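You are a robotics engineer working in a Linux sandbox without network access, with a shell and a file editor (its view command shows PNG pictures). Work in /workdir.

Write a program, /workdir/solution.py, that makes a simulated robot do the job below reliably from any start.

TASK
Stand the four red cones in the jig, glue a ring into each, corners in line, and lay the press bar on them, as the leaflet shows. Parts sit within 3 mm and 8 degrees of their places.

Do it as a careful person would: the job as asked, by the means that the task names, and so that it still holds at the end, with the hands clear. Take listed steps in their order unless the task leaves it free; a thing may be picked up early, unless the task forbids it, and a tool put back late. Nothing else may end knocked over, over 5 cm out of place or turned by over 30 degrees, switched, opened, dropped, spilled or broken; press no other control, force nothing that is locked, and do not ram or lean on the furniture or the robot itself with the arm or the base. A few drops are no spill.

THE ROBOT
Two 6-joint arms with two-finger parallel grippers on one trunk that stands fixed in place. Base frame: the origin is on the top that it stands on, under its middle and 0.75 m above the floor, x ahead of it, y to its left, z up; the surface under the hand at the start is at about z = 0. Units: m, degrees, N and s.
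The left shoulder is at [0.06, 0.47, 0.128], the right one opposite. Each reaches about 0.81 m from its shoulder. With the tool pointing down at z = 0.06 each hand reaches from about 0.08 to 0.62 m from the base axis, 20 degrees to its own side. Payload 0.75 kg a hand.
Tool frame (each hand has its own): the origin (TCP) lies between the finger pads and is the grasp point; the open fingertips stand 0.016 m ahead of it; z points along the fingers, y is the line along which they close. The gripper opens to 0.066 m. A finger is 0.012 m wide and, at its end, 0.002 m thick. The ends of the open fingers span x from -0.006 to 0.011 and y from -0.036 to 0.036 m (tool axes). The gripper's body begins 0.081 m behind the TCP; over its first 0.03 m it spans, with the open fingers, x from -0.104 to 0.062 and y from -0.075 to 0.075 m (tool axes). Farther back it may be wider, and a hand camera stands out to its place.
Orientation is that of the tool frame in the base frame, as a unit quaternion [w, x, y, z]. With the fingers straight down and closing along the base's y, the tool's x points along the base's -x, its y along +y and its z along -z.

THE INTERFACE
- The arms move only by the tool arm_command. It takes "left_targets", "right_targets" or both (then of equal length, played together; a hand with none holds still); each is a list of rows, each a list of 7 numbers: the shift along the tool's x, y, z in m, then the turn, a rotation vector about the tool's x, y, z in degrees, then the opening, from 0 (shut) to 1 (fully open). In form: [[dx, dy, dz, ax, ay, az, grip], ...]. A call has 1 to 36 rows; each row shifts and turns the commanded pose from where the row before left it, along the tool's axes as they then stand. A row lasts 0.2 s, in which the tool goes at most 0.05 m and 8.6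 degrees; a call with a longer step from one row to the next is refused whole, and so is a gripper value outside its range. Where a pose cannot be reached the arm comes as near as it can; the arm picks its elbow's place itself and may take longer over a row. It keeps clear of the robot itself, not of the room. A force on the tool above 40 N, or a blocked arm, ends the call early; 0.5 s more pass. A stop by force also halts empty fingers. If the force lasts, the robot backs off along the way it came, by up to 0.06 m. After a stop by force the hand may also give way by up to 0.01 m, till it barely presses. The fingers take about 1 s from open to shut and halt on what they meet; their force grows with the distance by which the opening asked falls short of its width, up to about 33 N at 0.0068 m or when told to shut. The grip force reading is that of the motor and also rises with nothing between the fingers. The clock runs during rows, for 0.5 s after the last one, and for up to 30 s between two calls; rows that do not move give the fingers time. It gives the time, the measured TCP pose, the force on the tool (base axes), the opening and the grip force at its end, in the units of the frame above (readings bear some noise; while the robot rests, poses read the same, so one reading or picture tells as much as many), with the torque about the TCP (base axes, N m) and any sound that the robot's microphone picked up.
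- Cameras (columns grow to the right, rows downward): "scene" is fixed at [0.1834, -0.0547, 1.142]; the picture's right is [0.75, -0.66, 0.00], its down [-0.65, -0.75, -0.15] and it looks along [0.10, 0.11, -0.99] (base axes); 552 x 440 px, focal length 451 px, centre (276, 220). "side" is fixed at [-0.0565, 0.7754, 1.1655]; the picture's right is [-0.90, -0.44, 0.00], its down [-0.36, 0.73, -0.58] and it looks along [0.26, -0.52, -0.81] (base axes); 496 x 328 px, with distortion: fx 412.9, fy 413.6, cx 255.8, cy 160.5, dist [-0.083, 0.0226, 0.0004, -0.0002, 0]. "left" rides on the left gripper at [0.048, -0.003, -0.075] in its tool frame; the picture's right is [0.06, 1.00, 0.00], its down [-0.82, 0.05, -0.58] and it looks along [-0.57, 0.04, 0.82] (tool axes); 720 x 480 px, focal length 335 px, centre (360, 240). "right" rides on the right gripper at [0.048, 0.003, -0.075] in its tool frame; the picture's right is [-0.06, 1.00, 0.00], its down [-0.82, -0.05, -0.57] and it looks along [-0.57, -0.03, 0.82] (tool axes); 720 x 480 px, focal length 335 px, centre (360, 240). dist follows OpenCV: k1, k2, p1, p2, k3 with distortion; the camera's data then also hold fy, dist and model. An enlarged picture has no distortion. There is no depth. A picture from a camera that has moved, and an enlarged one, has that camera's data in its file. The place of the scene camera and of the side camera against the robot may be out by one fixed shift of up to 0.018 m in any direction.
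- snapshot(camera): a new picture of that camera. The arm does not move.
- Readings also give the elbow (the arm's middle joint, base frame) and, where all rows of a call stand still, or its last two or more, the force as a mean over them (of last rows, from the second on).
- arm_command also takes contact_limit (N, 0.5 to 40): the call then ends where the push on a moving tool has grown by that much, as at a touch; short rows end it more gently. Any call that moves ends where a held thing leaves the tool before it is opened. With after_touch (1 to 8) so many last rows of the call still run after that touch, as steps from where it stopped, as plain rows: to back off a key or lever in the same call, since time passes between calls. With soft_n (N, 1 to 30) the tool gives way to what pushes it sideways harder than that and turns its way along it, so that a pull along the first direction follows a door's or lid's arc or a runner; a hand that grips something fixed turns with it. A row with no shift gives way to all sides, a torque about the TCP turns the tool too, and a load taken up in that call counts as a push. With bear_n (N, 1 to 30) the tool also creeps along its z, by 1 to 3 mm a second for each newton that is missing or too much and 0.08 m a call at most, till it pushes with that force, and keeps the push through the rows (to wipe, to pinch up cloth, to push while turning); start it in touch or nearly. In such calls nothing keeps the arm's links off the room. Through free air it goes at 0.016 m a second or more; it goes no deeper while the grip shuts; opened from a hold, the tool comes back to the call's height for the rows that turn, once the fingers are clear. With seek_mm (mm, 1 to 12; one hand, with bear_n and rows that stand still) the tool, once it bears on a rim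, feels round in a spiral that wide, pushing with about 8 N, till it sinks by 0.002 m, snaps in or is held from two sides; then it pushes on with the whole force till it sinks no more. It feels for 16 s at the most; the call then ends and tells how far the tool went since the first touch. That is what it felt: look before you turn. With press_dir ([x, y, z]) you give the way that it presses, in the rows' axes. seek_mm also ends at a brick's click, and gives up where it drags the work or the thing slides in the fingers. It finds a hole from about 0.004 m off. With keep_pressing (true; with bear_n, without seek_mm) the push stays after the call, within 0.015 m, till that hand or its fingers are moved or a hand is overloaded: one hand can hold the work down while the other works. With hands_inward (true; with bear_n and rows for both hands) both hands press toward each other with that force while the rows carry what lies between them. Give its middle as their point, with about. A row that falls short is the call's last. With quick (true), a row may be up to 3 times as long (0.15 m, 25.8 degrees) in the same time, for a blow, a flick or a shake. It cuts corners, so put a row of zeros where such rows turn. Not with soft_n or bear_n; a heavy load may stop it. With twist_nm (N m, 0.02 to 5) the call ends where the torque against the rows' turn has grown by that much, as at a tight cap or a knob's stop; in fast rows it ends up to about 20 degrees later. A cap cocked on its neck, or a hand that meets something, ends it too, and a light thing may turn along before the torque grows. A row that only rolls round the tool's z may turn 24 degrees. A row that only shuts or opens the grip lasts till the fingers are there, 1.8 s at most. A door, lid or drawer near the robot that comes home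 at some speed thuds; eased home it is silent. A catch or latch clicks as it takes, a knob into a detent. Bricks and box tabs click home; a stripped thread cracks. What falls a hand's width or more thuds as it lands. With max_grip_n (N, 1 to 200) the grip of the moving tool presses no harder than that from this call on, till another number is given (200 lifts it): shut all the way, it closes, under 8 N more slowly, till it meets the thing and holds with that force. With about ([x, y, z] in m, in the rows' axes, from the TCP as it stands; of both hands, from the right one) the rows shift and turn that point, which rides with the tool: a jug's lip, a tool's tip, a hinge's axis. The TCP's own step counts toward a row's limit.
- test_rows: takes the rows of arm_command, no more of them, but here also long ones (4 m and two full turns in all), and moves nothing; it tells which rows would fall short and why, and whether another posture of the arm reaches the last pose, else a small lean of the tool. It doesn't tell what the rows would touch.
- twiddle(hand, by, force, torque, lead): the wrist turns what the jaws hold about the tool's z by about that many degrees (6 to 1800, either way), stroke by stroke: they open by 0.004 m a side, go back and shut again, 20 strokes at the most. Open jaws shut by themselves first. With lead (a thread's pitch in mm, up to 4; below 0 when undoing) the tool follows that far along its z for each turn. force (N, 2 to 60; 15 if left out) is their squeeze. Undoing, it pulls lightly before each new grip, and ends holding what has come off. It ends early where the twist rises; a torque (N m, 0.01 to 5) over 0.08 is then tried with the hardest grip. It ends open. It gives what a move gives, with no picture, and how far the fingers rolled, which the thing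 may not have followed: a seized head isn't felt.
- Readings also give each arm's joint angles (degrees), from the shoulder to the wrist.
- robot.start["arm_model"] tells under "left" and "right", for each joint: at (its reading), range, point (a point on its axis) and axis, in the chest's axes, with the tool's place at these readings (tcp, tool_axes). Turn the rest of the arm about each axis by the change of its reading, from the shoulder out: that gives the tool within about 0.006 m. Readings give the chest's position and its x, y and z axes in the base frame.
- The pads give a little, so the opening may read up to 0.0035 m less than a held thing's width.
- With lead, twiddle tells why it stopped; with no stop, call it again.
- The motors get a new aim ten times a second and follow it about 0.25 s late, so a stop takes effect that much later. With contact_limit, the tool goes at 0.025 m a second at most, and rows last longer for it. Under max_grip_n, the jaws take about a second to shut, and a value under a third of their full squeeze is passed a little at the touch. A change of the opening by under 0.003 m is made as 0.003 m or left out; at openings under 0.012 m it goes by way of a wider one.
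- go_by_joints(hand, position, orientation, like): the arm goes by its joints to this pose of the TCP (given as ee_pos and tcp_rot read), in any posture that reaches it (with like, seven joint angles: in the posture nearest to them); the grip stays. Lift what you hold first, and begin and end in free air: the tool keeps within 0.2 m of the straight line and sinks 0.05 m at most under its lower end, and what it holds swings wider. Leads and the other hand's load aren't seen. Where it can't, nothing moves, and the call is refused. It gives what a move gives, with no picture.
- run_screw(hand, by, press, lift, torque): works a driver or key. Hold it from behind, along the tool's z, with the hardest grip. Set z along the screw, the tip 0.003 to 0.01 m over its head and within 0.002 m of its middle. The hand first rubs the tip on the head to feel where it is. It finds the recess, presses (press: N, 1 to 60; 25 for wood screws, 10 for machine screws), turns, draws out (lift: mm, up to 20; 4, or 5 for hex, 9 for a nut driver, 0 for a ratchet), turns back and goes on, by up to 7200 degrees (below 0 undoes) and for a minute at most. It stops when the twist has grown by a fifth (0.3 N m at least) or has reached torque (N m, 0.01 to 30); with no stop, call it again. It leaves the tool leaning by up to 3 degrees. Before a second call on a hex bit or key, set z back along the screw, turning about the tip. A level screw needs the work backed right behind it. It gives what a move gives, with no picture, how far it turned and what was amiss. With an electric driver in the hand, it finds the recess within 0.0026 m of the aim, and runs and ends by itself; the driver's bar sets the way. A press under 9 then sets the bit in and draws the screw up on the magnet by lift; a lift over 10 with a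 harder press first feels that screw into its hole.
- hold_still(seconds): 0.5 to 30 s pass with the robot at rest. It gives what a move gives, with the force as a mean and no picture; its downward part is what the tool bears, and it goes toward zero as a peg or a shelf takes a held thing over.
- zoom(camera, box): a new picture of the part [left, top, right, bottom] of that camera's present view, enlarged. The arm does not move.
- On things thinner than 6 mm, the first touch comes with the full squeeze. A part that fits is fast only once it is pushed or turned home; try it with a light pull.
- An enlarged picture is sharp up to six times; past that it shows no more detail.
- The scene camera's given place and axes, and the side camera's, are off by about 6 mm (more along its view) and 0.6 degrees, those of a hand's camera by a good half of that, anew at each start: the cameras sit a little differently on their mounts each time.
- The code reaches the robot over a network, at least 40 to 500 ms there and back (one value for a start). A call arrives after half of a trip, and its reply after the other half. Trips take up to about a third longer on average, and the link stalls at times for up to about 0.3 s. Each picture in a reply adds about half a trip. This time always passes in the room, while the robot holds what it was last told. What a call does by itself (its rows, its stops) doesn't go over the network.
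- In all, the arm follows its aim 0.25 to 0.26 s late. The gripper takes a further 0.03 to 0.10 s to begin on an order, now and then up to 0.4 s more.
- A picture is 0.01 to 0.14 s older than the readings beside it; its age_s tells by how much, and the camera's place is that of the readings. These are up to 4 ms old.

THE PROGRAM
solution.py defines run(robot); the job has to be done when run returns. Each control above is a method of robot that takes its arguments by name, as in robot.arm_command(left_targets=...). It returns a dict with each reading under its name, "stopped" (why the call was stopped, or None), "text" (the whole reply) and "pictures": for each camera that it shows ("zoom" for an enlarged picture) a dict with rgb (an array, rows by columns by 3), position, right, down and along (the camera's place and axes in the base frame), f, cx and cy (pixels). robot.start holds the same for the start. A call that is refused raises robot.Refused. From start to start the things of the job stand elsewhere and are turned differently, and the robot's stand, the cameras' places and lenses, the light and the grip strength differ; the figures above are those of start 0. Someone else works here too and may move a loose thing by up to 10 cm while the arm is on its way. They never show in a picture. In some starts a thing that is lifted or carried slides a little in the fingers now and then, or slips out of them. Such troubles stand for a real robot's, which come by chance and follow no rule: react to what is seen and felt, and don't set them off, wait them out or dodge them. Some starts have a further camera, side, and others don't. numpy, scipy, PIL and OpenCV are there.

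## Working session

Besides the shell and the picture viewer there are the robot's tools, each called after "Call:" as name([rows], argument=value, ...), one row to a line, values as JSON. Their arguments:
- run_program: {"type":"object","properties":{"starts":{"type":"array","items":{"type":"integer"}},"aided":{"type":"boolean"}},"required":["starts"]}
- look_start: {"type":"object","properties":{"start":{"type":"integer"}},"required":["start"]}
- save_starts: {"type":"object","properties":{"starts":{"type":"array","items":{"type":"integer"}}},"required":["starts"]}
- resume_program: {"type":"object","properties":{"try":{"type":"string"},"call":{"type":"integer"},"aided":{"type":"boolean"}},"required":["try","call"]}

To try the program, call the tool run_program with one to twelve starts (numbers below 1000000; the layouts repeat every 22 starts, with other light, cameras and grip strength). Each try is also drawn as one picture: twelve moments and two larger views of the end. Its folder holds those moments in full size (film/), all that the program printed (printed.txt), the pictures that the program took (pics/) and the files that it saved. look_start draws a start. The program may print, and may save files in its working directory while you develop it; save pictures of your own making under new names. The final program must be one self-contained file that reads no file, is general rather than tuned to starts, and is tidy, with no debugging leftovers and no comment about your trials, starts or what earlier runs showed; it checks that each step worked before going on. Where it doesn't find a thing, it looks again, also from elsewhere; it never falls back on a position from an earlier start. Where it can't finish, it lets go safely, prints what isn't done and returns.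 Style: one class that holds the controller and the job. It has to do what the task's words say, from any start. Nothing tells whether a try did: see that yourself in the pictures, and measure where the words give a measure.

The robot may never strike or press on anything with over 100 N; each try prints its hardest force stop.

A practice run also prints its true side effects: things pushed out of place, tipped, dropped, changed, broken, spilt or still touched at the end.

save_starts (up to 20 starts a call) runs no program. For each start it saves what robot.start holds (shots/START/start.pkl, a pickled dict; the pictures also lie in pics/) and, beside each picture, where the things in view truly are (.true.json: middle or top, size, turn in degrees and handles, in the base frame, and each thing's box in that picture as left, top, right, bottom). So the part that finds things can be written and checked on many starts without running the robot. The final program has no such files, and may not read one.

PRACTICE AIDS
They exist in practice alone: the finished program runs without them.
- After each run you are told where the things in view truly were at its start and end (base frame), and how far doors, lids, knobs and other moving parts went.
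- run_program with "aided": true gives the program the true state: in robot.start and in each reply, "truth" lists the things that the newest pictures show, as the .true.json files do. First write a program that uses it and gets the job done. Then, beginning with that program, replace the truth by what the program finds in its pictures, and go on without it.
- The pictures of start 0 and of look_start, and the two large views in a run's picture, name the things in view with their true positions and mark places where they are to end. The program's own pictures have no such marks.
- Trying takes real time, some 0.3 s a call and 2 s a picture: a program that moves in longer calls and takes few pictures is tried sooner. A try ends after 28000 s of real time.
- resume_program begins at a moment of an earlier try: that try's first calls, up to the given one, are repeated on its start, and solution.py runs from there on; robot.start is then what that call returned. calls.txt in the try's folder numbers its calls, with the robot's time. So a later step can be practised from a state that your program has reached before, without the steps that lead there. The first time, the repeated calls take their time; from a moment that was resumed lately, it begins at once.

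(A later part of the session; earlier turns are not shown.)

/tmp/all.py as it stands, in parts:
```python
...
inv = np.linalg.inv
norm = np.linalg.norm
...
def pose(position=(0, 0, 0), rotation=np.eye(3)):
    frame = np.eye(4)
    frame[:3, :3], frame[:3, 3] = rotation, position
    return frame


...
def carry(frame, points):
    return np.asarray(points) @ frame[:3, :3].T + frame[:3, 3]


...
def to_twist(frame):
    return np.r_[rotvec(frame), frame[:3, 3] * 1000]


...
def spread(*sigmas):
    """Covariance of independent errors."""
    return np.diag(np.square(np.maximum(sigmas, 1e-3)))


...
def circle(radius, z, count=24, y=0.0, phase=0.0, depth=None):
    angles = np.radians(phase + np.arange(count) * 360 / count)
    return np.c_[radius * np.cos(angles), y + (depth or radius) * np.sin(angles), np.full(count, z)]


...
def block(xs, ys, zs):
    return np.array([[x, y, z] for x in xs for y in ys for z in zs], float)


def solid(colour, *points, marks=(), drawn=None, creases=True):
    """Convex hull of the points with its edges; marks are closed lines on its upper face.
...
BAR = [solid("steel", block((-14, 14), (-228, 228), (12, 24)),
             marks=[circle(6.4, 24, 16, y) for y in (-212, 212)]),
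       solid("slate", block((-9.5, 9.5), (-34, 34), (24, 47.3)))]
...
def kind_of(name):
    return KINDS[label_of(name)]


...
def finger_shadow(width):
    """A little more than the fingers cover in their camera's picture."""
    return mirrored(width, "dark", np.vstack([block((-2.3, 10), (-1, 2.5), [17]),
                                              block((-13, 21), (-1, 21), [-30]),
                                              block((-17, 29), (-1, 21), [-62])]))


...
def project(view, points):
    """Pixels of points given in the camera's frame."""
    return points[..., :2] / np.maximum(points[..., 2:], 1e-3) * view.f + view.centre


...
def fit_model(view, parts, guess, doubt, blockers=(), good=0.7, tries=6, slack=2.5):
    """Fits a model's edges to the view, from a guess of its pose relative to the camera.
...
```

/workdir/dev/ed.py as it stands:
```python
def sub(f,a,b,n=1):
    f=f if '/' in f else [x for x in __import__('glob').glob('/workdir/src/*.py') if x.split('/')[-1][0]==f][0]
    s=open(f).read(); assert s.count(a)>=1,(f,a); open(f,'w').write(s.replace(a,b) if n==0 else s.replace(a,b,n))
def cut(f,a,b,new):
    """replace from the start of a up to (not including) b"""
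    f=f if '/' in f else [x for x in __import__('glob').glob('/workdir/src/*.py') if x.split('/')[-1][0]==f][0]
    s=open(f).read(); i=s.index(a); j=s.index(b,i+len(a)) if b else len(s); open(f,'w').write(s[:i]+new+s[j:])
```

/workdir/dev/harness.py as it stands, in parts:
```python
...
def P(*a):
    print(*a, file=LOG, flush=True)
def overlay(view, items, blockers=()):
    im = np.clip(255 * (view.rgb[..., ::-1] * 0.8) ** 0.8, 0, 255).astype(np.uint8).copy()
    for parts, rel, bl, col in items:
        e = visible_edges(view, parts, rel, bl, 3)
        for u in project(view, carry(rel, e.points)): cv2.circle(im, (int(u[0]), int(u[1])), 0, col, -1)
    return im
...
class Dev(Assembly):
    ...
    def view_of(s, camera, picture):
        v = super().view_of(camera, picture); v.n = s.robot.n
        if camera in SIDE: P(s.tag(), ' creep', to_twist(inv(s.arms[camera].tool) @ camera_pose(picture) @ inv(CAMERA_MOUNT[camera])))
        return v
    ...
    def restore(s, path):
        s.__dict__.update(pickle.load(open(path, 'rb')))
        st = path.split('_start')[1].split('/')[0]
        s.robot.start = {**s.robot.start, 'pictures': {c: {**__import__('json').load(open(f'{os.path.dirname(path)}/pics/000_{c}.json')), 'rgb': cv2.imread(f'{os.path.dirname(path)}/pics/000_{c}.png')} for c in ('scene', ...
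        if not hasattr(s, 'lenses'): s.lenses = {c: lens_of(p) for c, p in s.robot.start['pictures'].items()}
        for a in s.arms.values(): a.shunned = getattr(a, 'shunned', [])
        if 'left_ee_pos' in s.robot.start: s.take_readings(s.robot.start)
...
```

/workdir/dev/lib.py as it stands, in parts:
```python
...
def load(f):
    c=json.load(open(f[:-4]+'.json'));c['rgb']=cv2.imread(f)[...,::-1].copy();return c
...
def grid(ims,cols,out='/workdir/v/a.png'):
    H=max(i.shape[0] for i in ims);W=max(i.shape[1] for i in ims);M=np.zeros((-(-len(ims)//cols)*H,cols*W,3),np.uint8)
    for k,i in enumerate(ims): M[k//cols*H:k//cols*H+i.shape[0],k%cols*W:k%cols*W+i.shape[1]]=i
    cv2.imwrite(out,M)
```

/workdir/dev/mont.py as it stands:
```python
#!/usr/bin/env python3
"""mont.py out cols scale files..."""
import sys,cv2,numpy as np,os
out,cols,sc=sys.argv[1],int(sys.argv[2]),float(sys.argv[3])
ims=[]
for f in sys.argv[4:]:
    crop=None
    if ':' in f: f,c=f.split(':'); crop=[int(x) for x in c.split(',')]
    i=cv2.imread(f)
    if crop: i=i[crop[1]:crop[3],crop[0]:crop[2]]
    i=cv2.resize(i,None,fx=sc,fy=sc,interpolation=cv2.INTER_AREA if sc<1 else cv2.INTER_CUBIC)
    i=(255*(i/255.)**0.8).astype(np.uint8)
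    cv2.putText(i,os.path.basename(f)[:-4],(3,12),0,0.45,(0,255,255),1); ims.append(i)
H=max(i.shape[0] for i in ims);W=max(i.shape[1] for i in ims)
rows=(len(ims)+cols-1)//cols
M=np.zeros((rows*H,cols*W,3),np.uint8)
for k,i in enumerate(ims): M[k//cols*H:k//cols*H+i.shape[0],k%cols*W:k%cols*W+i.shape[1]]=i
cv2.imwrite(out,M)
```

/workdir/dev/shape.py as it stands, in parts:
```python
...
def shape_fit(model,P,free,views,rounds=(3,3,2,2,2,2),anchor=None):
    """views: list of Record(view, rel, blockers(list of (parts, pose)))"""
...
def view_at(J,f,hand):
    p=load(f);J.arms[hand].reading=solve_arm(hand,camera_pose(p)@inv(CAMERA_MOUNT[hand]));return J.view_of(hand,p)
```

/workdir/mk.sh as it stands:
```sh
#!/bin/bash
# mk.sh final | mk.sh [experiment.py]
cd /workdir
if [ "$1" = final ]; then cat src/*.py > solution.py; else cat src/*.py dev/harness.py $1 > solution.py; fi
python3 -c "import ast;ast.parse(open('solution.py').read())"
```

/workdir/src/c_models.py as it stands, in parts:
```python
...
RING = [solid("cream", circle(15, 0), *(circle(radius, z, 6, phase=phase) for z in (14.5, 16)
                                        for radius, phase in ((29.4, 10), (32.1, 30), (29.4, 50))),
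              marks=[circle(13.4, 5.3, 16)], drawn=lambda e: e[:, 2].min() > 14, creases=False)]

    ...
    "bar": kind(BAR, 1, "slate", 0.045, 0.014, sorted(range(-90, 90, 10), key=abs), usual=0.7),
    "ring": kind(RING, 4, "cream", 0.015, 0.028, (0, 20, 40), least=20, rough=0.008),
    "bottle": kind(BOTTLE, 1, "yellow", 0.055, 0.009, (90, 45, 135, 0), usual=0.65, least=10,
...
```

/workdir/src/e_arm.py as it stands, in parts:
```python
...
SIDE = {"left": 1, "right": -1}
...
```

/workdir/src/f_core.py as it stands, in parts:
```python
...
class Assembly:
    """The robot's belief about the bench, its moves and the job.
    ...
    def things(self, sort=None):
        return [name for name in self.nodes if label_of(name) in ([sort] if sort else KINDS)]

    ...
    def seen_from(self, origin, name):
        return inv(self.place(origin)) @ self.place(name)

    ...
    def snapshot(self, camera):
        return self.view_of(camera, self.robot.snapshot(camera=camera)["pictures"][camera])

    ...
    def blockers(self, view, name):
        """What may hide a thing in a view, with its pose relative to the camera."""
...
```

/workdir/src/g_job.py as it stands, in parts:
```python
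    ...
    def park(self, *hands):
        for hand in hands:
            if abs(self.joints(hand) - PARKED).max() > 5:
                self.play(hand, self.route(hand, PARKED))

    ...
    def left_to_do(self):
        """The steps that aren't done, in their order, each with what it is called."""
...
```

```bash
cd /workdir && ./lg 022_start4 | grep -e AT -e ring -e grasp | grep -v scene | tail -48; ls runs/022_start4/*.jpg | tail -5
```

```text
[24 476s] AT ring 2 [-0.31 0.35 7.19] rot [-0. -0.01 60.36] miss 1.1 F [0.5, -0.5, 2.4]
[27 480s] fit left ring 2 sh 1.00 n 89 odd 5 d [-0.3 1.2 0.9 0.8 0.4 3.6] local [-1. 0.9 60.9 0. 150.8 103.8] truth err [-4.17 -2.65 3.05] yaw -89.0 tilt 1 
[27 480s] CHECKPOINT 027_seat_ring call 27
[27 480s] == seat_ring [2]
[27 480s] == fetch ['ring', 2]
[27 480s] == pick ['ring']
[30 480s] grasp right ring 4 [328.82 -494.11 0.01] head -38 slant 15 cpu 0.7
[33 492s] fit right ring 4 sh 0.96 n 109 odd 2 d [-0.1 0.1 -0.5 -2.8 0.7 0.3] local truth err [-9.12 -1.6 0.03] yaw 22.0 tilt 0 
[36 496s] fit right ring 4 sh 0.97 n 127 odd 1 d [-0.1 -0. -0.2 -0. -1. 0.2] local truth err [-9.24 -1.8 0.03] yaw 22.0 tilt 0 
[39 500s] fit right ring 4 sh 0.96 n 159 odd 1 d [-0. 0. 0. -0.3 0.7 -0.4] local truth err [-9.25 -1.62 0.03] yaw 22.0 tilt 0 
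[41 504s] AT ring 4 [51.03 -310.04 -71.48] rot [-0.14 0.48 -7.69] miss 3.5 F [-0.2, 1.4, -4.5]
[42 504s] fit right ring 4 sh 0.92 n 135 odd 2 d [-0.2 0.1 -0. -0.6 -1.8 -0.] local [-43. -159.7 5.2 8.2 -0.3 26.5] truth err [-9.73 -1.35 0.15] yaw 22.0 tilt 0 
[44 514s] fit right ring 4 sh 0.83 n 122 odd 1 d [-0.2 -0.4 0.1 -0. -0.1 -0.1] local [-43.2 -160.1 5.1 8.2 -0.4 26.5] truth err [-5.72 -6.44 2.49] yaw 150.0 tilt 1 
[45 516s] AT ring 4 [3.27 -0.72 21.71] rot [-0.42 0. 119.62] miss 4.0 F [0.5, 0.8, 2.7]
[46 518s] AT ring 4 [-0.09 -0.75 15.76] rot [-0.17 0.48 119.92] miss 4.6 F [4.6, 8.3, 1.0]
[47 519s] AT ring 4 [-1.78 -0.14 18.29] rot [0.3 0.16 120.2] miss 2.6 F [1.5, 1.8, -2.5]
[48 520s] AT ring 4 [-1.96 -0.31 18.81] rot [0.21 0.33 120.19] miss 2.5 F [0.5, 0.3, -3.4]
[49 521s] AT ring 4 [0.44 0.07 22.1] rot [-0.26 -0.35 119.78] miss 2.4 F [-0.9, -0.9, -3.3]
[50 521s] fit right ring 4 sh 0.88 n 130 odd 0 d [-0.1 -0.2 0.1 -0. 0. 0.] local [-43.3 -160.3 5.1 8.2 -0.4 26.5] truth err [-5.32 -5.83 1.97] yaw 150.0 tilt 0 
[51 524s] AT ring 4 [3.14 0.24 12.01] rot [-0.04 -0.76 119.67] miss 6.8 F [0.2, 0.9, 2.7]
[52 525s] AT ring 4 [0.72 0.06 7.44] rot [0.16 -0.43 120.13] miss 1.4 F [0.1, 0.9, 3.9]
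[55 529s] fit right ring 2 sh 0.65 n 20 odd 2 d [0.1 -0.1 -0. 0.1 0. 0.6] local [0. 0. 60. 0. 150.1 100.7] truth err [-4.39 -3.29 -0.08] yaw -89.0 tilt 1 
[55 529s] fit right ring 4 sh 1.00 n 85 odd 5 d [-0.1 0.1 0.3 -1.1 0.3 3.8] local [-0.2 -0. 120.3 0.2 49. 104.] truth err [-4.99 -4.39 3.02] yaw 150.0 tilt 0 
[55 529s] CHECKPOINT 055_seat_ring call 55
[55 529s] == seat_ring [1]
[55 529s] == fetch ['ring', 1]
[55 529s] == pick ['ring']
[58 529s] grasp right ring 1 [242.4 -363.17 0.05] head 40 slant 0 cpu 0.5
[60 538s] fit right ring 1 sh 0.95 n 106 odd 1 d [-0.1 0.1 -0.2 -0.7 -1. 1.3] local truth err [-7.78 -2.51 0.09] yaw 41.0 tilt 0 
[62 541s] fit right ring 1 sh 0.94 n 126 odd 0 d [0. -0. -0.1 -0.3 0. 0.3] local truth err [-7.86 -2.47 0.1] yaw 41.0 tilt 0 
[68 548s] fit right ring 1 sh 0.89 n 158 odd 0 d [0.1 -0.1 0.1 -0.3 0. -0.] local truth err [-7.92 -2.46 0.11] yaw 41.0 tilt 0 
[70 553s] AT ring 1 [-32.73 -179.42 -68.89] rot [0.26 -0.23 10.78] miss 1.5 F [-0.7, -0.3, -3.8]
[71 553s] fit right ring 1 sh 0.92 n 144 odd 1 d [0.2 -0.4 -0.4 -0.4 1.1 -0.2] local [-46.4 172.6 -0.2 1.7 -0.5 25.3] truth err [-8.62 -3.52 -0.38] yaw 41.0 tilt 0 
[73 559s] fit right ring 1 sh 0.85 n 133 odd 1 d [0. -0.4 0. -0.1 0. -0.] local [-46.3 172.2 -0.1 1.7 -0.5 25.4] truth err [-6.49 -4.39 2.7] yaw 90.0 tilt 1 
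[74 563s] AT ring 1 [1.58 -1.57 18.08] rot [0.18 -0.06 59.73] miss 3.2 F [0.6, 1.3, 1.2]
[75 564s] AT ring 1 [-0.08 -2.25 19.26] rot [-0.05 0.38 59.97] miss 2.6 F [-3.4, -6.5, -1.2]
[76 566s] AT ring 1 [-1.06 -0.37 20.04] rot [-0.23 0.08 60.29] miss 1.4 F [-2.8, -7.2, -2.0]
[77 566s] fit right ring 1 sh 0.88 n 138 odd 0 d [-0.1 -0.1 -0. -0.1 -0. 0.1] local [-46.3 172.2 0.1 1.8 -0.5 25.3] truth err [-6.12 -4.71 2.43] yaw 90.0 tilt 1 
[78 569s] AT ring 1 [0.23 2.68 9.8] rot [0.06 -0.65 59.79] miss 4.6 F [-0.2, 0.9, 2.3]
[79 571s] AT ring 1 [0.01 1.3 7.91] rot [0.35 -0.18 60.43] miss 2.2 F [0.0, 1.4, 6.0]
[80 572s] AT ring 1 [-0.01 1.1 7.8] rot [0.34 -0.19 60.03] miss 1.9 F [2.2, 4.6, 9.3]
[81 573s] AT ring 1 [-0.02 0.91 7.7] rot [0.34 -0.2 59.7] miss 1.8 F [0.9, 3.4, 9.1]
[82 574s] AT ring 1 [-0.25 0.68 8.02] rot [0.31 -0.08 59.7] miss 1.9 F [-0.3, 3.1, 9.5]
[85 578s] MISS right camera ring 4
[85 578s] fit right ring 1 sh 1.00 n 91 odd 8 d [0.5 -0.4 -0.2 -0.9 -0.5 4.8] local [0.7 -0.1 59.8 -0. -50.9 104.9] truth err [-6.12 -4.32 3.68] yaw 90.0 tilt 0 
[85 578s] !! TROUBLE in seat_ring the ring 1 doesn't sit right
 File "solution.py", line 1440, in seat_ring
RuntimeError: the ring 1 doesn't sit right
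runs/022_start4/o068_right.jpg
runs/022_start4/o071_right.jpg
runs/022_start4/o073_right.jpg
runs/022_start4/o077_right.jpg
runs/022_start4/o085_right.jpg
```

```bash
cd /workdir && ./lg 022_start4 | grep -A32 '^\[77 566s\] fit right ring 1'; cat > dev/fitring2.py <<'EOF'
exec(open('/workdir/dev/shape.py').read())
J=Assembly(Record(start=pickle.load(open('shots/4/start.pkl','rb'))));J.__dict__.update(pickle.load(open('runs/022_start4/cp_055_seat_ring.pkl','rb')))
for f in sorted(glob.glob('runs/021_start4/pics/2[89]*_zoom.png'))+['runs/019_start4/pics/312_zoom.png']:
    v=J.view_of('scene',load(f))
    for n in J.things('ring')+J.things('cone'):
        rel=J.seen_from(v.camera,n);k=kind_of(n)
        if norm(project(v,rel[:3,3])-v.size/2)>150: continue
        ray=rel[:3,3];d=np.r_[0,0,0,60*inv(rel)[:3,3]]
        fit=fit_model(v,k.parts,rel,spread(.1,.1,2,2,2,.1)+np.outer(d,d),J.blockers(v,n) if 'cone' in n else ())
        if fit.count>20: print(f[-12:],n,f'{fit.share:.2f} scale {norm(ray)/norm(fit.relative[:3,3]):.4f}')
EOF
python3 dev/fitring2.py
```

```text
[77 566s] fit right ring 1 sh 0.88 n 138 odd 0 d [-0.1 -0.1 -0. -0.1 -0. 0.1] local [-46.3 172.2 0.1 1.8 -0.5 25.3] truth err [-6.12 -4.71 2.43] yaw 90.0 tilt 1 
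[78 569s] r q [61. 20. 81. -1. 80. -28.] dq [-0.2 0.6 1.7 0.3 -2.4 -0.] e [0.27 -0.08 -0.54 -0.27 0.06 0.53] flip [-1 0 1 1 0 0] mm [0. 2.5 3.4] w 57.1
[78 569s] AT ring 1 [0.23 2.68 9.8] rot [0.06 -0.65 59.79] miss 4.6 F [-0.2, 0.9, 2.3]
[79 571s] r q [61. 20. 82. -0. 80. -29.] dq [-0.3 0.1 0.5 0.3 -0.1 -0.5] e [-0.01 -0.09 -0.15 0.19 -0.09 -0.48] flip [0 0 0 0 0 -1] mm [-0. 1.1 1.4] w 57.1
[79 571s] AT ring 1 [0.01 1.3 7.91] rot [0.35 -0.18 60.43] miss 2.2 F [0.0, 1.4, 6.0]
[80 572s] r q [61. 20. 82. -0. 80. -29.] dq [0. 0.1 0.1 -0.2 0.1 0.5] e [-0.02 -0.12 -0.08 0.18 -0.13 -0.09] flip [0 0 0 -1 1 1] mm [-0. 0.9 1.3] w 57.1
[80 572s] AT ring 1 [-0.01 1.1 7.8] rot [0.34 -0.19 60.03] miss 1.9 F [2.2, 4.6, 9.3]
[81 573s] r q [61. 20. 82. -0. 80. -28.] dq [0. 0.1 0.1 -0.2 0.1 0.1] e [-0.03 -0.15 -0.01 0.18 -0.17 0.23] flip [0 0 0 0 0 0] mm [-0. 0.7 1.2] w 57.1
[81 573s] AT ring 1 [-0.02 0.91 7.7] rot [0.34 -0.2 59.7] miss 1.8 F [0.9, 3.4, 9.1]
[82 574s] r q [61. 20. 82. -0. 80. -28.] dq [0. 0.1 0. -0.2 0.2 -0.2] e [-0.04 -0.14 -0.09 0.22 0.01 0.21] flip [0 0 0 0 0 -1] mm [-0.2 0.5 1.5] w 57.0
[82 574s] AT ring 1 [-0.25 0.68 8.02] rot [0.31 -0.08 59.7] miss 1.9 F [-0.3, 3.1, 9.5]
[83 576s] grip right 0.066 {} 0.0653 0.1
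[84 578s] r q [61. 19. 74. -1. 90. -29.] dq [0. -0.9 -9.1 0. 10.1 -0.] e [0.03 0.81 1.28 -0.4 -0.28 -0.12] flip [0 -1 -1 0 0 0] mm [-0.4 -3.1 -12.9] w 65.9
[85 578s] fit right jig sh 0.77 n 88 odd 1 d [0. -0. 0. -0. 0.6 -0.2] local 
[85 578s] MISS right camera cone 1
[85 578s] fit right cone 2 sh 0.91 n 107 odd 1 d [-0. 0.1 -0.1 -0.2 -0.3 -0.7] local [0. 0.1 -119.9 0.1 -50.1 116.7] truth err [-6.03 -3.28 -0.05] yaw -30.0 tilt 0 
[85 578s] MISS right camera cone 4
[85 578s] MISS right camera ring 4
[85 578s] fit right ring 1 sh 1.00 n 91 odd 8 d [0.5 -0.4 -0.2 -0.9 -0.5 4.8] local [0.7 -0.1 59.8 -0. -50.9 104.9] truth err [-6.12 -4.32 3.68] yaw 90.0 tilt 0 
[85 578s] !! TROUBLE in seat_ring the ring 1 doesn't sit right
Traceback (most recent call last):
 File "solution.py", line 1604, in run
 try: main(job)
 ~~~~^^^^^
 File "solution.py", line 1610, in main
 while job.left_to_do(): job.left_to_do()[0][1]()
 ~~~~~~~~~~~~~~~~~~~~~~^^
 File "solution.py", line 1596, in f
 try: r = getattr(Assembly, _n)(s, *a, **k)
 ~~~~~~~~~~~~~~~~~~~~~^^^^^^^^^^^^
 File "solution.py", line 1440, in seat_ring
 self.release(hand, socket, seat)
 ~~~~~~~~~~~~^^^^^^^^^^^^^^^^^^^^
287_zoom.png ring 3 1.00 scale 1.0069
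312_zoom.png ring 2 1.00 scale 1.0276
312_zoom.png cone 1 1.00 scale 0.9918
```

```bash
cd /workdir && cat > /tmp/e.py <<'EOF'
exec(open('/workdir/dev/ed.py').read())
sub('c','((29.4, 10), (32.1, 30), (29.4, 50))','((29.8, 10), (32.6, 30), (29.8, 50))')
sub('c','circle(13.4, 5.3, 16)','circle(13.6, 5.2, 16)')
sub('c','least=20, rough=0.008','least=20, rough=0.015')
EOF
python3 /tmp/e.py; cat > dev/x7.py <<'EOF'
def main(job):
    job.restore('/workdir/runs/022_start4/cp_055_seat_ring.pkl'); job.glued = True
    while job.left_to_do(): job.left_to_do()[0][1]()
    job.park(*SIDE); job.snapshot('scene'); P(job.robot.truth)
EOF
./mk.sh dev/x7.py; sed -n '293,297p' runs/022_start4/calls.txt | cut -c1-150
```

```text
293 529.2 s arm_command
294 529.6 s snapshot
295 530.9 s snapshot
296 531.7 s zoom
297 532.5 s zoom
```

Call:
resume_program(try="022_start4", call=294, aided=true)

```text
start 4: the program ran to its end; ended at 698 s after 103 calls; force stops 0; side effects: none; picture: runs/023_start4/film.png
truly, at the start (base frame, m): red cone middle [0.27, 0.284, 0.018], turned 95.0 degrees; cream ring middle [0.13, -0.001, 0.008], turned -94.0 degrees; red cone middle [0.27, 0.396, 0.018], turned 86.0 degrees; cream ring middle [0.151, -0.349, 0.008], turned 12.0 degrees; red cone middle [0.4, 0.286, 0.018], turned 84.0 degrees; cream ring middle [0.25, -0.361, 0.008], turned 41.0 degrees; red cone middle [0.4, 0.394, 0.018], turned 93.0 degrees; cream ring middle [0.337, -0.492, 0.008], turned 22.0 degrees; press bar middle [0.412, -0.024, 0.024], turned -96.0 degrees; gel glue bottle middle [0.447, -0.332, 0.054], turned -122.0 degrees
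truly, at the end (base frame, m): red cone middle [0.283, 0.12, 0.067], turned 90.0 degrees; cream ring middle [0.283, 0.12, 0.109], turned -90.0 degrees; red cone middle [0.283, 0.02, 0.067], turned 90.0 degrees; cream ring middle [0.283, -0.18, 0.109], turned 30.0 degrees; red cone middle [0.283, -0.08, 0.067], turned -30.0 degrees; cream ring middle [0.283, -0.08, 0.109], turned 90.0 degrees; red cone middle [0.283, -0.18, 0.067], turned 30.0 degrees; cream ring middle [0.283, 0.02, 0.109], turned 150.0 degrees; press bar middle [0.283, -0.031, 0.141], turned -90.0 degrees; leaflet middle [0.628, 0.013, 0.133], turned -89.0 degrees; gel glue bottle middle [0.451, -0.326, 0.054], turned -133.0 degrees
~~~~~~~~~~~~~~~~~^^
  File "solution.py", line 1596, in f
    try: r = getattr(Assembly, _n)(s, *a, **k)
             ~~~~~~~~~~~~~~~~~~~~~^^^^^^^^^^^^
  File "solution.py", line 1466, in lay_bar
    self.release(hand, 0, seat)
    ~~~~~~~~~~~~^^^^^^^^^^^^^^^
  File "solution.py", line 1343, in release
    raise RuntimeError(f"the {name} doesn't sit right")
RuntimeError: the bar doesn't sit right
```

```bash
cd /workdir && ./lg 023_start4 | grep -A200 '== lay_bar' | grep -v -e 'fit .* cone' | head -120; ./lg 023_start4 | grep 'ring' | grep -B1 CHECK
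```

```text
[47 610s] == lay_bar []
[47 610s] == fetch ['bar', 0]
[47 610s] == pick ['bar']
[48 615s] grip left 0.036 {} 0.0362 0.0
[49 618s] grip right 0.036 {} 0.0362 0.1
[50 618s] fit scene jig sh 0.89 n 86 odd 0 d [0. 0. -0. -0. 0. 0.] local 
[50 618s] fit scene bar sh 0.91 n 62 odd 0 d [0. 0. 0. 0.1 -0.1 0.] local truth err [-5.03 -4.01 0.] yaw -96.0 tilt 0 
[50 618s] fit scene bottle sh 0.65 n 26 odd 0 d [-0.1 -0.1 -0. -0. 0. -0.] local truth err [-8.35 -5.04 -0.03] yaw -133.0 tilt 0 
[50 618s] grasp left bar [406.97 -28.01 0.] head -97 slant 28 cpu 0.1
[50 618s] route 35 gap 51 cpu 0.0
[51 623s] r q [0. -23. 81. 1. 112. 0.] dq [-59.6 -34.9 -1.2 8.2 14.8 30.] e [0.03 -0.53 -1.26 0.84 0.15 0.09] flip [-1 -1 0 0 0 1] mm [-2. 2.8 8.4] w 36.2
[51 623s] route 35 gap 40 cpu 0.0
[52 628s] l q [-47. 36. 64. -23. 64. 58.] dq [-47.2 57.9 -16.9 -22.9 -47.9 57.6] e [-1.26 0.92 0.17 1.08 0.09 -0.65] flip [-1 1 0 0 -1 1] mm [-9.1 -4.4 -11.7] w 36.2
[53 628s] fit left jig sh 0.67 n 48 odd 1 d [0.1 -0.1 -0.2 -0.3 1.4 -1.] local 
[53 628s] fit left bar sh 0.86 n 96 odd 1 d [-0.1 0. 0. -1.3 -2. -0.9] local truth err [-5.4 -4.75 -0.] yaw -96.0 tilt 0 
[54 632s] l q [-48. 40. 64. -24. 60. 58.] dq [-0.6 3.7 -0.8 -1.4 -4.5 0.7] e [-0.18 0.15 -0.11 0.31 0.28 -0.41] flip [0 0 0 0 0 0] mm [-1.5 -0.1 -1.5] w 36.2
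[55 633s] l q [-48. 40. 63. -24. 60. 58.] dq [0.2 -0.1 0.1 -0.3 -0.2 0.4] e [-0.22 0.21 -0.7 0. 0.4 -0.08] flip [1 -1 0 0 0 0] mm [-1.1 -2.6 1.8] w 36.2
[56 634s] l q [-47. 40. 64. -24. 60. 59.] dq [0.2 -0.2 0.7 -0. -0.4 0.1] e [0.05 0.13 0.08 -0.18 -0.19 0.23] flip [0 0 1 0 0 0] mm [0.3 -0.1 -1.4] w 36.2
[57 634s] fit left bar sh 0.80 n 105 odd 1 d [-0.1 -0.1 -0. 0.2 -0.2 0.6] local truth err [-5.41 -4.75 0.01] yaw -96.0 tilt 0 
[58 637s] l q [-49. 43. 62. -24. 58. 58.] dq [-1.2 3.8 -1.8 -0.1 -2.3 -0.3] e [0.21 -0.13 -0.02 -0.01 0.29 0.03] flip [-1 1 -1 0 0 -1] mm [1.2 1.6 1.3] w 36.2
[59 638s] l q [-49. 44. 61. -24. 58. 58.] dq [-0.2 0.1 -0. 0. -0.3 -0.] e [0.05 0.17 -0.45 -0.01 0.12 -0.01] flip [0 0 0 0 0 0] mm [1.2 -0.8 0.8] w 36.2
[60 640s] l q [-49. 44. 62. -24. 57. 58.] dq [-0.1 -0.2 0.4 0. -0.1 0.] e [0.02 0.04 0.25 -0.04 -0.23 -0.13] flip [0 -1 1 0 0 0] mm [-0. 0.5 -1.7] w 36.2
[61 641s] l q [-49. 44. 62. -25. 57. 59.] dq [-0. -0. -0.3 0. 0.2 0.1] e [-0.01 0.03 0.6 -0.11 -0.27 0.27] flip [0 0 -1 0 1 1] mm [-1.3 1.3 -3.6] w 36.2
[62 642s] l q [-49. 43. 62. -24. 58. 58.] dq [0. -0. -0.6 0.1 0.3 -0.3] e [-0.04 -0.06 -0.22 0.19 0.21 -0.13] flip [0 0 0 1 0 -1] mm [0.1 -0.3 1.6] w 36.2
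[63 642s] fit left bar sh 0.81 n 138 odd 20 d [0.6 -0.1 0.1 0.5 2.7 2.9] local truth err [-5.51 -4.26 0.09] yaw -96.0 tilt 0 
[64 644s] l q [-49. 44. 61. -24. 58. 58.] dq [0.1 -0.2 0. 0.5 0.5 -0.5] e [-0.09 0.26 -0.31 -0.1 -0.08 -0.09] flip [1 0 0 0 0 0] mm [-0.1 -1.7 -0.6] w 36.2
[65 645s] l q [-49. 43. 63. -24. 58. 58.] dq [0.1 -0.3 0.3 0.1 0.1 0.1] e [0.12 -0. 0.93 -0.13 -0.36 0.42] flip [0 0 1 0 0 1] mm [-1. 2.8 -5.2] w 36.2
[66 646s] l q [-49. 43. 62. -23. 58. 57.] dq [-0.1 0. -0.9 0.1 0.4 -0.4] e [0.11 -0.01 -0.07 0.41 0.25 -0.52] flip [-1 0 -1 0 0 -1] mm [1.2 1.7 -0.1] w 36.2
[67 648s] l q [-49. 43. 62. -24. 58. 58.] dq [-0.1 0. 0.1 -0.4 -0.3 0.5] e [-0.01 -0.19 0.01 -0.07 -0.23 0.25] flip [0 0 0 -1 -1 1] mm [0.6 -0.8 2.2] w 36.2
[68 649s] l q [-49. 43. 62. -24. 58. 58.] dq [0. 0.2 -0. 0.1 0.2 -0.2] e [-0.04 -0.31 0.12 -0.39 0.05 0.31] flip [0 1 0 0 1 -1] mm [-1.2 -0.8 2.9] w 36.2
[69 649s] fit left bar sh 0.76 n 126 odd 4 d [-0. -0. -0. 0.1 0.6 1.2] local truth err [-5.51 -4.14 0.11] yaw -96.0 tilt 0 
[70 651s] l q [-49. 43. 62. -24. 58. 57.] dq [0.1 0.1 -0. 0.4 0. -0.2] e [-0.11 -0.13 -0.09 0.22 -0.3 -0.41] flip [1 0 0 1 0 0] mm [0.6 -1.2 1.9] w 36.2
[71 652s] l q [-49. 43. 62. -24. 59. 58.] dq [0.1 0.1 0.1 -0.2 0.3 0.4] e [-0.03 0.21 -0.18 -0.04 0.88 0.16] flip [0 0 1 -1 0 1] mm [-2.4 1.1 -1.8] w 36.2
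[72 653s] l q [-49. 43. 62. -24. 58. 58.] dq [0. -0.2 0.2 0. -0.9 -0.2] e [-0.05 0.24 -0.17 -0.08 -0.17 -0.11] flip [0 -1 0 0 -1 -1] mm [0.1 -1.1 -1.3] w 36.2
[73 654s] l q [-49. 43. 62. -24. 58. 58.] dq [0.1 -0.2 0.2 0.1 0.2 0.1] e [-0.04 0.2 -0.12 0.19 -0.19 -0.13] flip [0 0 0 1 1 1] mm [0.7 -0.4 -1.5] w 36.2
[74 656s] l q [-49. 43. 62. -24. 58. 58.] dq [0. -0.2 0.1 -0.2 0.2 0.1] e [-0.01 0.07 -0.13 -0.36 0.07 0.31] flip [0 0 0 -1 0 0] mm [-0.7 -1. 0.4] w 36.2
[75 656s] fit left bar sh 0.77 n 127 odd 1 d [-0. 0. -0. -0. 0.3 0.3] local truth err [-5.51 -4.11 0.12] yaw -96.0 tilt 0 
[76 659s] grip left 0 {'max_grip_n': 200} 0.0218 33.2
[77 660s] l q [-49. 43. 59. -23. 63. 56.] dq [0. -1.6 -2.9 1. 4.1 -2.1] e [0.09 1.25 0.47 -0.22 -0.02 0.67] flip [0 0 -1 1 0 -1] mm [-1.7 2.4 -15.7] w 21.8
[77 660s] AT bar [126.33 9.45 -101.89] rot [0.99 1.07 -6.69] miss 17.0 F [0.3, -1.3, -9.3]
[78 660s] fit left bar sh 0.82 n 124 odd 18 d [-1. -0.5 0.3 -0.5 6.5 -0.1] local [-112.6 -112.4 27.8 28.9 0.4 40.7] truth err [-4.62 2.42 -0.58] yaw -96.0 tilt 1 
[78 660s] CHECKPOINT 078_pick call 78
 offsets {'left': array([0.54, -0.07, -0.35, -2.26, 1.25, -4.22]), 'right': array([-0.19, -0.42, 0.49, -0.46, 2.04, -2.78])}
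[78 660s] route 28 gap 15 cpu 0.1
[79 666s] l q [-62. 23. 61. -13. 72. 30.] dq [-13.8 -19.3 1.9 9.8 9.8 -26.6] e [-0.06 -0.4 0.14 0.48 -0.3 -0.11] flip [-1 0 1 0 -1 0] mm [0.9 0.6 3.] w 21.8
[80 666s] fit left bar sh 0.84 n 127 odd 3 d [0.6 0. -0. -0. 0.1 0.2] local [-112.2 -112.1 28.2 28.8 0.4 40.4] truth err [-5.59 2.9 0.71] yaw -90.0 tilt 1 
[81 666s] fit scene jig sh 0.82 n 98 odd 1 d [0. 0. -0. -0.1 0. 0.] local 
[81 666s] fit scene bar sh 0.74 n 95 odd 10 d [-0.4 0.3 -0.1 -0.7 -4.8 0.6] local [-112.2 -112. 27.9 28.6 0.2 40.6] truth err [-6.02 -1.57 1.17] yaw -90.0 tilt 1 
[82 666s] fit scene jig sh 0.90 n 69 odd 1 d [0. 0. 0. -0.1 0. 0.1] local 
[82 666s] CHECKPOINT 082_fetch call 82
 offsets {'left': array([0.54, -0.03, -0.39, -2.27, 1.22, -4.19]), 'right': array([-0.2 , -0.39, 0.46, -0.47, 2.04, -2.79])}
[83 670s] l q [-62. 22. 68. -14. 67. 31.] dq [0.3 -0.9 6.5 -0.9 -5.2 1.6] e [-0.18 -0.22 0.21 0.16 -0.02 -0.2] flip [1 0 0 -1 0 1] mm [-1.6 0.3 0.6] w 21.8
[83 670s] AT bar [-1.52 0.96 39.2] rot [0.1 -0.07 0.01] miss 2.0 F [4.9, -10.7, -3.1]
[84 670s] MISS left camera cone 2
[84 670s] fit left bar sh 0.81 n 123 odd 1 d [0.2 -0.1 -0.1 0.1 0.3 0.1] local [-112. -112. 28.2 28.8 0.3 40.3] truth err [-6. -0.34 1.69] yaw -90.0 tilt 1 
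[85 670s] fit scene jig sh 0.79 n 87 odd 1 d [0. 0. -0. -0.1 0. -0.] local 
[85 670s] fit scene bar sh 0.66 n 85 odd 2 d [-0.1 0.2 0. 0.2 -1.1 0.1] local [-112. -111.9 28.1 28.7 0.2 40.4] truth err [-5.74 -1.38 1.8] yaw -90.0 tilt 1 
[86 670s] fit scene jig sh 0.89 n 62 odd 1 d [0. 0. 0. -0.1 0. 0.1] local 
[87 676s] l q [-62. 22. 69. -14. 65. 32.] dq [0.2 0. 1.5 -0.4 -1.6 0.7] e [-0.09 -0.18 -0.07 -0.17 0.16 -0.06] flip [0 0 0 0 0 0] mm [-1.6 -0.2 2.1] w 21.8
[87 676s] AT bar [-1.67 -0.1 33.62] rot [-0.15 0.13 -0.07] miss 2.8 F [4.4, -10.1, -2.1]
[87 676s] HOLES [[-1.9, -0.1, 7.7], [-1.4, -0.1, 6.6]]
[88 677s] l q [-62. 22. 70. -14. 65. 32.] dq [0.1 0.2 0. 0.2 -0.2 0.1] e [0.28 -0.25 0.22 -0.21 -0.26 0.64] flip [0 1 0 1 0 0] mm [1.9 1. 1.4] w 21.8
[88 677s] AT bar [2.07 0.8 32.91] rot [-0.34 -0.25 -0.22] miss 2.9 F [-0.5, 1.0, -4.4]
[88 677s] HOLES [[1.2, 0.9, 7.7], [2.8, 0.9, 5.2]]
[89 678s] l q [-62. 22. 69. -14. 65. 31.] dq [-0.3 0.3 -0.2 0.2 0.3 -0.6] e [-0.08 -0.26 -0.16 0.35 0.27 -0.63] flip [-1 0 -1 0 1 -1] mm [-0.2 0.8 2.9] w 21.8
[89 678s] AT bar [-0.11 0.98 34.38] rot [0.05 -0.1 0.4] miss 3.3 F [-3.4, 8.8, -7.3]
[89 678s] HOLES [[1.4, 1.0, 7.7], [-1.6, 1.0, 8.1]]
[90 679s] l q [-62. 22. 69. -14. 65. 32.] dq [0.1 0.3 0.1 -0.4 -0.3 0.6] e [-0.12 0.15 0.02 -0.13 0.04 0.12] flip [1 0 1 -1 -1 1] mm [-1.4 -0.7 -1.4] w 21.8
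[90 679s] AT bar [-1.56 -0.44 30.07] rot [0.12 0.15 -0.23] miss 2.3 F [-2.2, 3.6, -5.1]
[90 679s] HOLES [[-2.4, -0.5, 3.1], [-0.7, -0.5, 4.0]]
[91 680s] l q [-62. 22. 69. -14. 65. 32.] dq [0.1 -0.1 -0. 0.1 -0. -0.1] e [-0.01 0.17 0.05 -0.03 -0.36 -0.08] flip [0 -1 0 1 0 -1] mm [0.5 -1.1 -1.5] w 21.8
[91 680s] AT bar [0.5 -1.1 30.04] rot [-0.12 0. 0.15] miss 2.0 F [3.7, -6.7, -4.2]
[91 680s] HOLES [[1.0, -1.1, 4.0], [-0.0, -1.1, 3.1]]
[92 682s] l q [-62. 22. 70. -14. 65. 32.] dq [0. -0.2 -0.1 0. 0.4 0.1] e [0.09 0.04 0.31 -0.14 -0.25 0.05] flip [0 0 0 0 1 1] mm [0.4 0.3 -2.] w 21.8
[92 682s] AT bar [0.24 0.45 29.47] rot [0.04 0.15 0.11] miss 2.2 F [4.1, -8.7, -4.7]
[92 682s] HOLES [[0.7, 0.4, 2.8], [-0.1, 0.4, 3.1]]
[93 682s] MISS left camera cone 2
[93 682s] fit left bar sh 0.79 n 120 odd 0 d [0. -0. 0. -0. 0.1 0.] local [-112. -111.9 28.1 28.8 0.2 40.3] truth err [-6.16 -1.78 1.84] yaw -90.0 tilt 1 
[94 682s] fit scene jig sh 0.79 n 88 odd 1 d [0. 0. -0. -0.1 0. -0.] local 
[94 682s] fit scene bar sh 0.70 n 90 odd 1 d [-0. 0.2 -0. 0.1 -0.7 0.] local [-112. -111.8 28. 28.8 0.2 40.3] truth err [-6.05 -2.39 1.85] yaw -90.0 tilt 1 
[95 682s] fit scene jig sh 0.89 n 63 odd 1 d [0. 0. 0. -0.1 0. 0.1] local 
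[95 682s] HOLES [[0.8, -0.1, 2.9], [-0.2, -0.1, 3.1]]
[96 687s] l q [-62. 22. 71. -14. 63. 32.] dq [-0.1 -0. 2.2 -0.1 -2.2 0.6] e [-0.05 -0.07 -0.63 0.29 0.79 -0.15] flip [-1 0 0 0 -1 0] mm [-0.1 0.5 3.6] w 21.8
[96 687s] AT bar [-0. 0.85 22.08] rot [0.21 -0.15 -0.13] miss 3.8 F [3.4, -6.3, -3.4]
[97 687s] MISS left camera cone 2
[97 687s] fit left bar sh 0.81 n 123 odd 0 d [-0. -0. -0. 0. 0.1 0.2] local [-112. -111.9 28. 28.8 0.2 40.2] truth err [-5.5 -1.43 2.57] yaw -90.0 tilt 0 
[98 687s] fit scene jig sh 0.77 n 85 odd 1 d [0. 0. -0. -0.1 0. -0.] local 
[98 687s] fit scene bar sh 0.76 n 99 odd 2 d [-0. 0.2 -0.1 -0.2 -1. -0.1] local [-111.9 -111.8 27.8 28.6 0. 40.3] truth err [-5.61 -2.4 2.43] yaw -90.0 tilt 0 
[99 687s] fit scene jig sh 0.95 n 63 odd 1 d [0. 0. 0. -0.1 0. 0.] local 
[99 687s] HOLES [[-1.1, -0.1, -5.0], [0.7, -0.1, -3.8]]
[100 693s] l q [-62. 22. 75. -15. 59. 34.] dq [0. 0.2 3.7 -0.5 -4. 0.9] e [-0.02 -0.41 0.28 -0.19 -0.29 0.5] flip [0 1 0 -1 0 0] mm [-0.8 0.1 2.6] w 21.8
[100 693s] AT bar [-0.51 0.16 3.62] rot [-0.4 -0.28 -0.36] miss 3.3 F [0.8, -0.9, -1.7]
[101 694s] grip left 0.036 {} 0.0357 0.0
[102 697s] l q [-61. 16. 74. -15. 65. 33.] dq [1.6 -5.4 -1. 0.2 6.6 -0.1] e [-0.14 -0.1 -0.2 0.21 -0.01 -0.37] flip [1 -1 -1 1 1 -1] mm [-0.4 -0.6 2.] w 35.7
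[103 697s] fit left jig sh 0.89 n 47 odd 3 d [-0.4 0. -0.1 0. -2.9 0.1] local 
[103 697s] MISS left camera cone 2
[103 697s] MISS left camera cone 3
[103 697s] MISS left camera ring 1
[103 697s] fit left bar sh 0.84 n 88 odd 7 d [1.2 -0.7 -0.1 -0.7 -0.4 6.] local [1. -0.6 -0.2 -0.5 -0.7 120.8] truth err [-6.29 -3.27 3.68] yaw -90.0 tilt 0 
[103 697s] !! TROUBLE in lay_bar the bar doesn't sit right
Traceback (most recent call last):
 File "solution.py", line 1604, in run
 try: main(job)
 ~~~~^^^^^
 File "solution.py", line 1610, in main
 while job.left_to_do(): job.left_to_do()[0][1]()
 ~~~~~~~~~~~~~~~~~~~~~~^^
 File "solution.py", line 1596, in f
 try: r = getattr(Assembly, _n)(s, *a, **k)
 ~~~~~~~~~~~~~~~~~~~~~^^^^^^^^^^^^
 File "solution.py", line 1466, in lay_bar
 self.release(hand, 0, seat)
 ~~~~~~~~~~~~^^^^^^^^^^^^^^^
 File "solution.py", line 1343, in release
 raise RuntimeError(f"the {name} doesn't sit right")
RuntimeError: the bar doesn't sit right

[103 697s] END cpu 25.207738976
[27 573s] fit right ring 1 sh 1.00 n 90 odd 2 d [0.1 0.5 -0.7 -0.8 -0.3 1.8] local [-0.2 0.5 59.3 -0.2 -50.8 102.2] truth err [-6.11 -4.01 1.01] yaw 89.0 tilt 1 
[27 573s] CHECKPOINT 027_seat_ring call 27
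--
[47 610s] fit right ring 3 sh 0.96 n 87 odd 2 d [0.3 -0.3 -1.1 -0.7 -0.5 1.9] local [0.4 -0.1 58.9 0.1 -150.8 102.3] truth err [-6.63 -4.16 0.95] yaw 29.0 tilt 1 
[47 610s] CHECKPOINT 047_seat_ring call 47
```

```bash
cd /workdir && r=runs/023_start4; python3 dev/mont.py v/a.png 3 0.8 $r/o057_left.jpg $r/o063_left.jpg $r/o078_left.jpg $r/o093_left.jpg $r/o103_left.jpg $r/o094_scene.jpg; ls $r/pics | grep png | tail -32 | tr '\n' ' '
```

```text
356_right.png 362_right.png 370_right.png 371_scene.png 372_zoom.png 374_right.png 376_right.png 379_right.png 382_right.png 384_right.png 386_right.png 391_right.png 394_scene.png 397_left.png 401_left.png 407_left.png 413_left.png 420_left.png 423_left.png 425_left.png 426_zoom.png 427_zoom.png 429_left.png 430_zoom.png 431_zoom.png 438_left.png 439_zoom.png 440_zoom.png 443_left.png 444_zoom.png 445_zoom.png 449_left.png 
```

View /workdir/v/a.png

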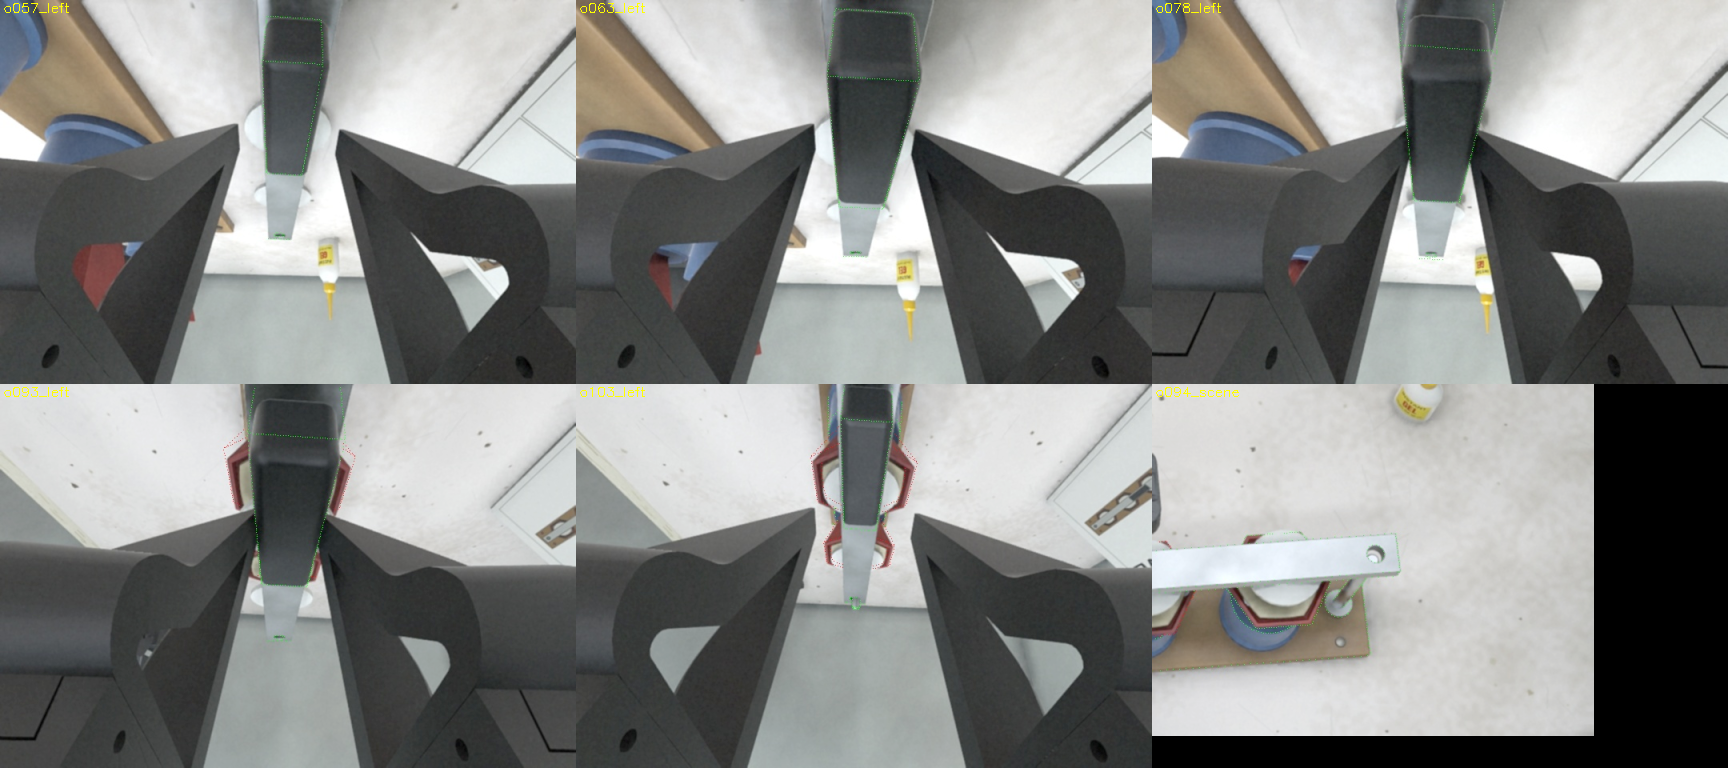

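```bash
cd /workdir && cat > dev/fitbar2.py <<'EOF'
exec(open('/workdir/dev/shape.py').read())
J=Assembly(Record(start=pickle.load(open('shots/4/start.pkl','rb'))));J.__dict__.update(pickle.load(open('runs/023_start4/cp_047_seat_ring.pkl','rb')))
def model(P):
    r=P['r'];w,l,t,b=P['w'],P['l'],P['t'],P['b'];k=.42*r
    h=[block((-w+a,w-a),(-l+c,l-c),(b,t-d)) for a,c,d in ((0,r,r),(r,0,r),(r,r,0),(.293*r,.293*r,r),(.293*r,r,.293*r),(r,.293*r,.293*r))]
    return [solid("steel", block((-P['bw'],P['bw']), (-228, 228), (12, 24)), marks=[circle(6.4, 24, 16, y) for y in (-212, 212)]),
       solid("slate",*h,creases=False)]+BAR[2:]
P0=dict(r=3,w=11,l=35,t=48,b=24,bw=14)
views=[]
for n in (397,401,407,420,449):
    J.arms['left'].width=.036
    v=view_at(J,f'runs/023_start4/pics/{n}_left.png','left')
    rel=J.seen_from(v.camera,'bar') if n<440 else J.seen_from(v.camera,'jig')@pose((0,0,.1168))
    bl=[(finger_shadow(.036),J.seen_from(v.camera,'left'))]
    f=fit_model(v,model(P0),rel,spread(.5,.5,.5,2,2,2),bl);views.append(Record(view=v,rel=f.relative,blockers=bl,n=n,r0=rel));print(n,f.share,to_twist(inv(rel)@f.relative))
for f in ['runs/003_start4/pics/005_zoom.png']:
    v=J.view_of('scene',load(f));rel=J.seen_from(v.camera,'bar');v.balls=v.balls[:0];views.append(Record(view=v,rel=fit_model(v,model(P0),rel,spread(.2,.2,.5,2,2,.5)).relative,blockers=[],n=5,r0=rel))
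P=shape_fit(model,P0,['r','l','bw','w'],views,rounds=(4,3,3,2,2,2,2))
ims=[]
for w in views:
    print(w.n,to_twist(inv(w.r0)@w.rel))
    w.view.rgb=w.view.rgb**.7
    im=overlay(w.view,[(model(P),w.rel)],2,w.blockers);c=(project(w.view,carry(w.rel,[0,0,.04]))*2).astype(int)
    ims.append(im[:680,max(0,c[0]-150):c[0]+150])
grid(ims,6)
EOF
python3 dev/fitbar2.py
```

```text
397 0.970873786407767 [-0.07 -0.08 -0.1  -0.58 -1.93 -1.82]
401 0.9823008849557522 [-0.07 -0.02 -0.04 -0.56 -1.89 -1.57]
407 0.9856115107913669 [ 0.02 -0.04 -0.04 -0.36 -1.57 -0.84]
420 0.9927536231884058 [ 0.01 -0.03 -0.03 -0.64 -1.59 -0.66]
449 0.8526315789473684 [ 0.05 -0.1   0.05 -1.49  1.19  1.11]
{'r': '3.31±0.22', 'l': '34.69±0.23', 'bw': '13.74±0.11', 'w': '10.92±0.07'}
[0.97 0.98 0.96 0.97 0.87 0.91]
397 [-0.09 -0.78 -0.06 -0.09 -1.62 -1.24]
401 [ 0.02  0.14 -0.03 -0.7  -1.12 -0.82]
407 [ 0.13 -0.12 -0.02 -0.32 -0.82 -0.2 ]
420 [ 0.12  0.03 -0.02 -0.71 -0.83  0.01]
449 [ 0.55  0.77  0.11 -2.32  4.72  4.24]
5 [ 0.48 -0.46  0.13 -0.01 -0.05  0.61]
```

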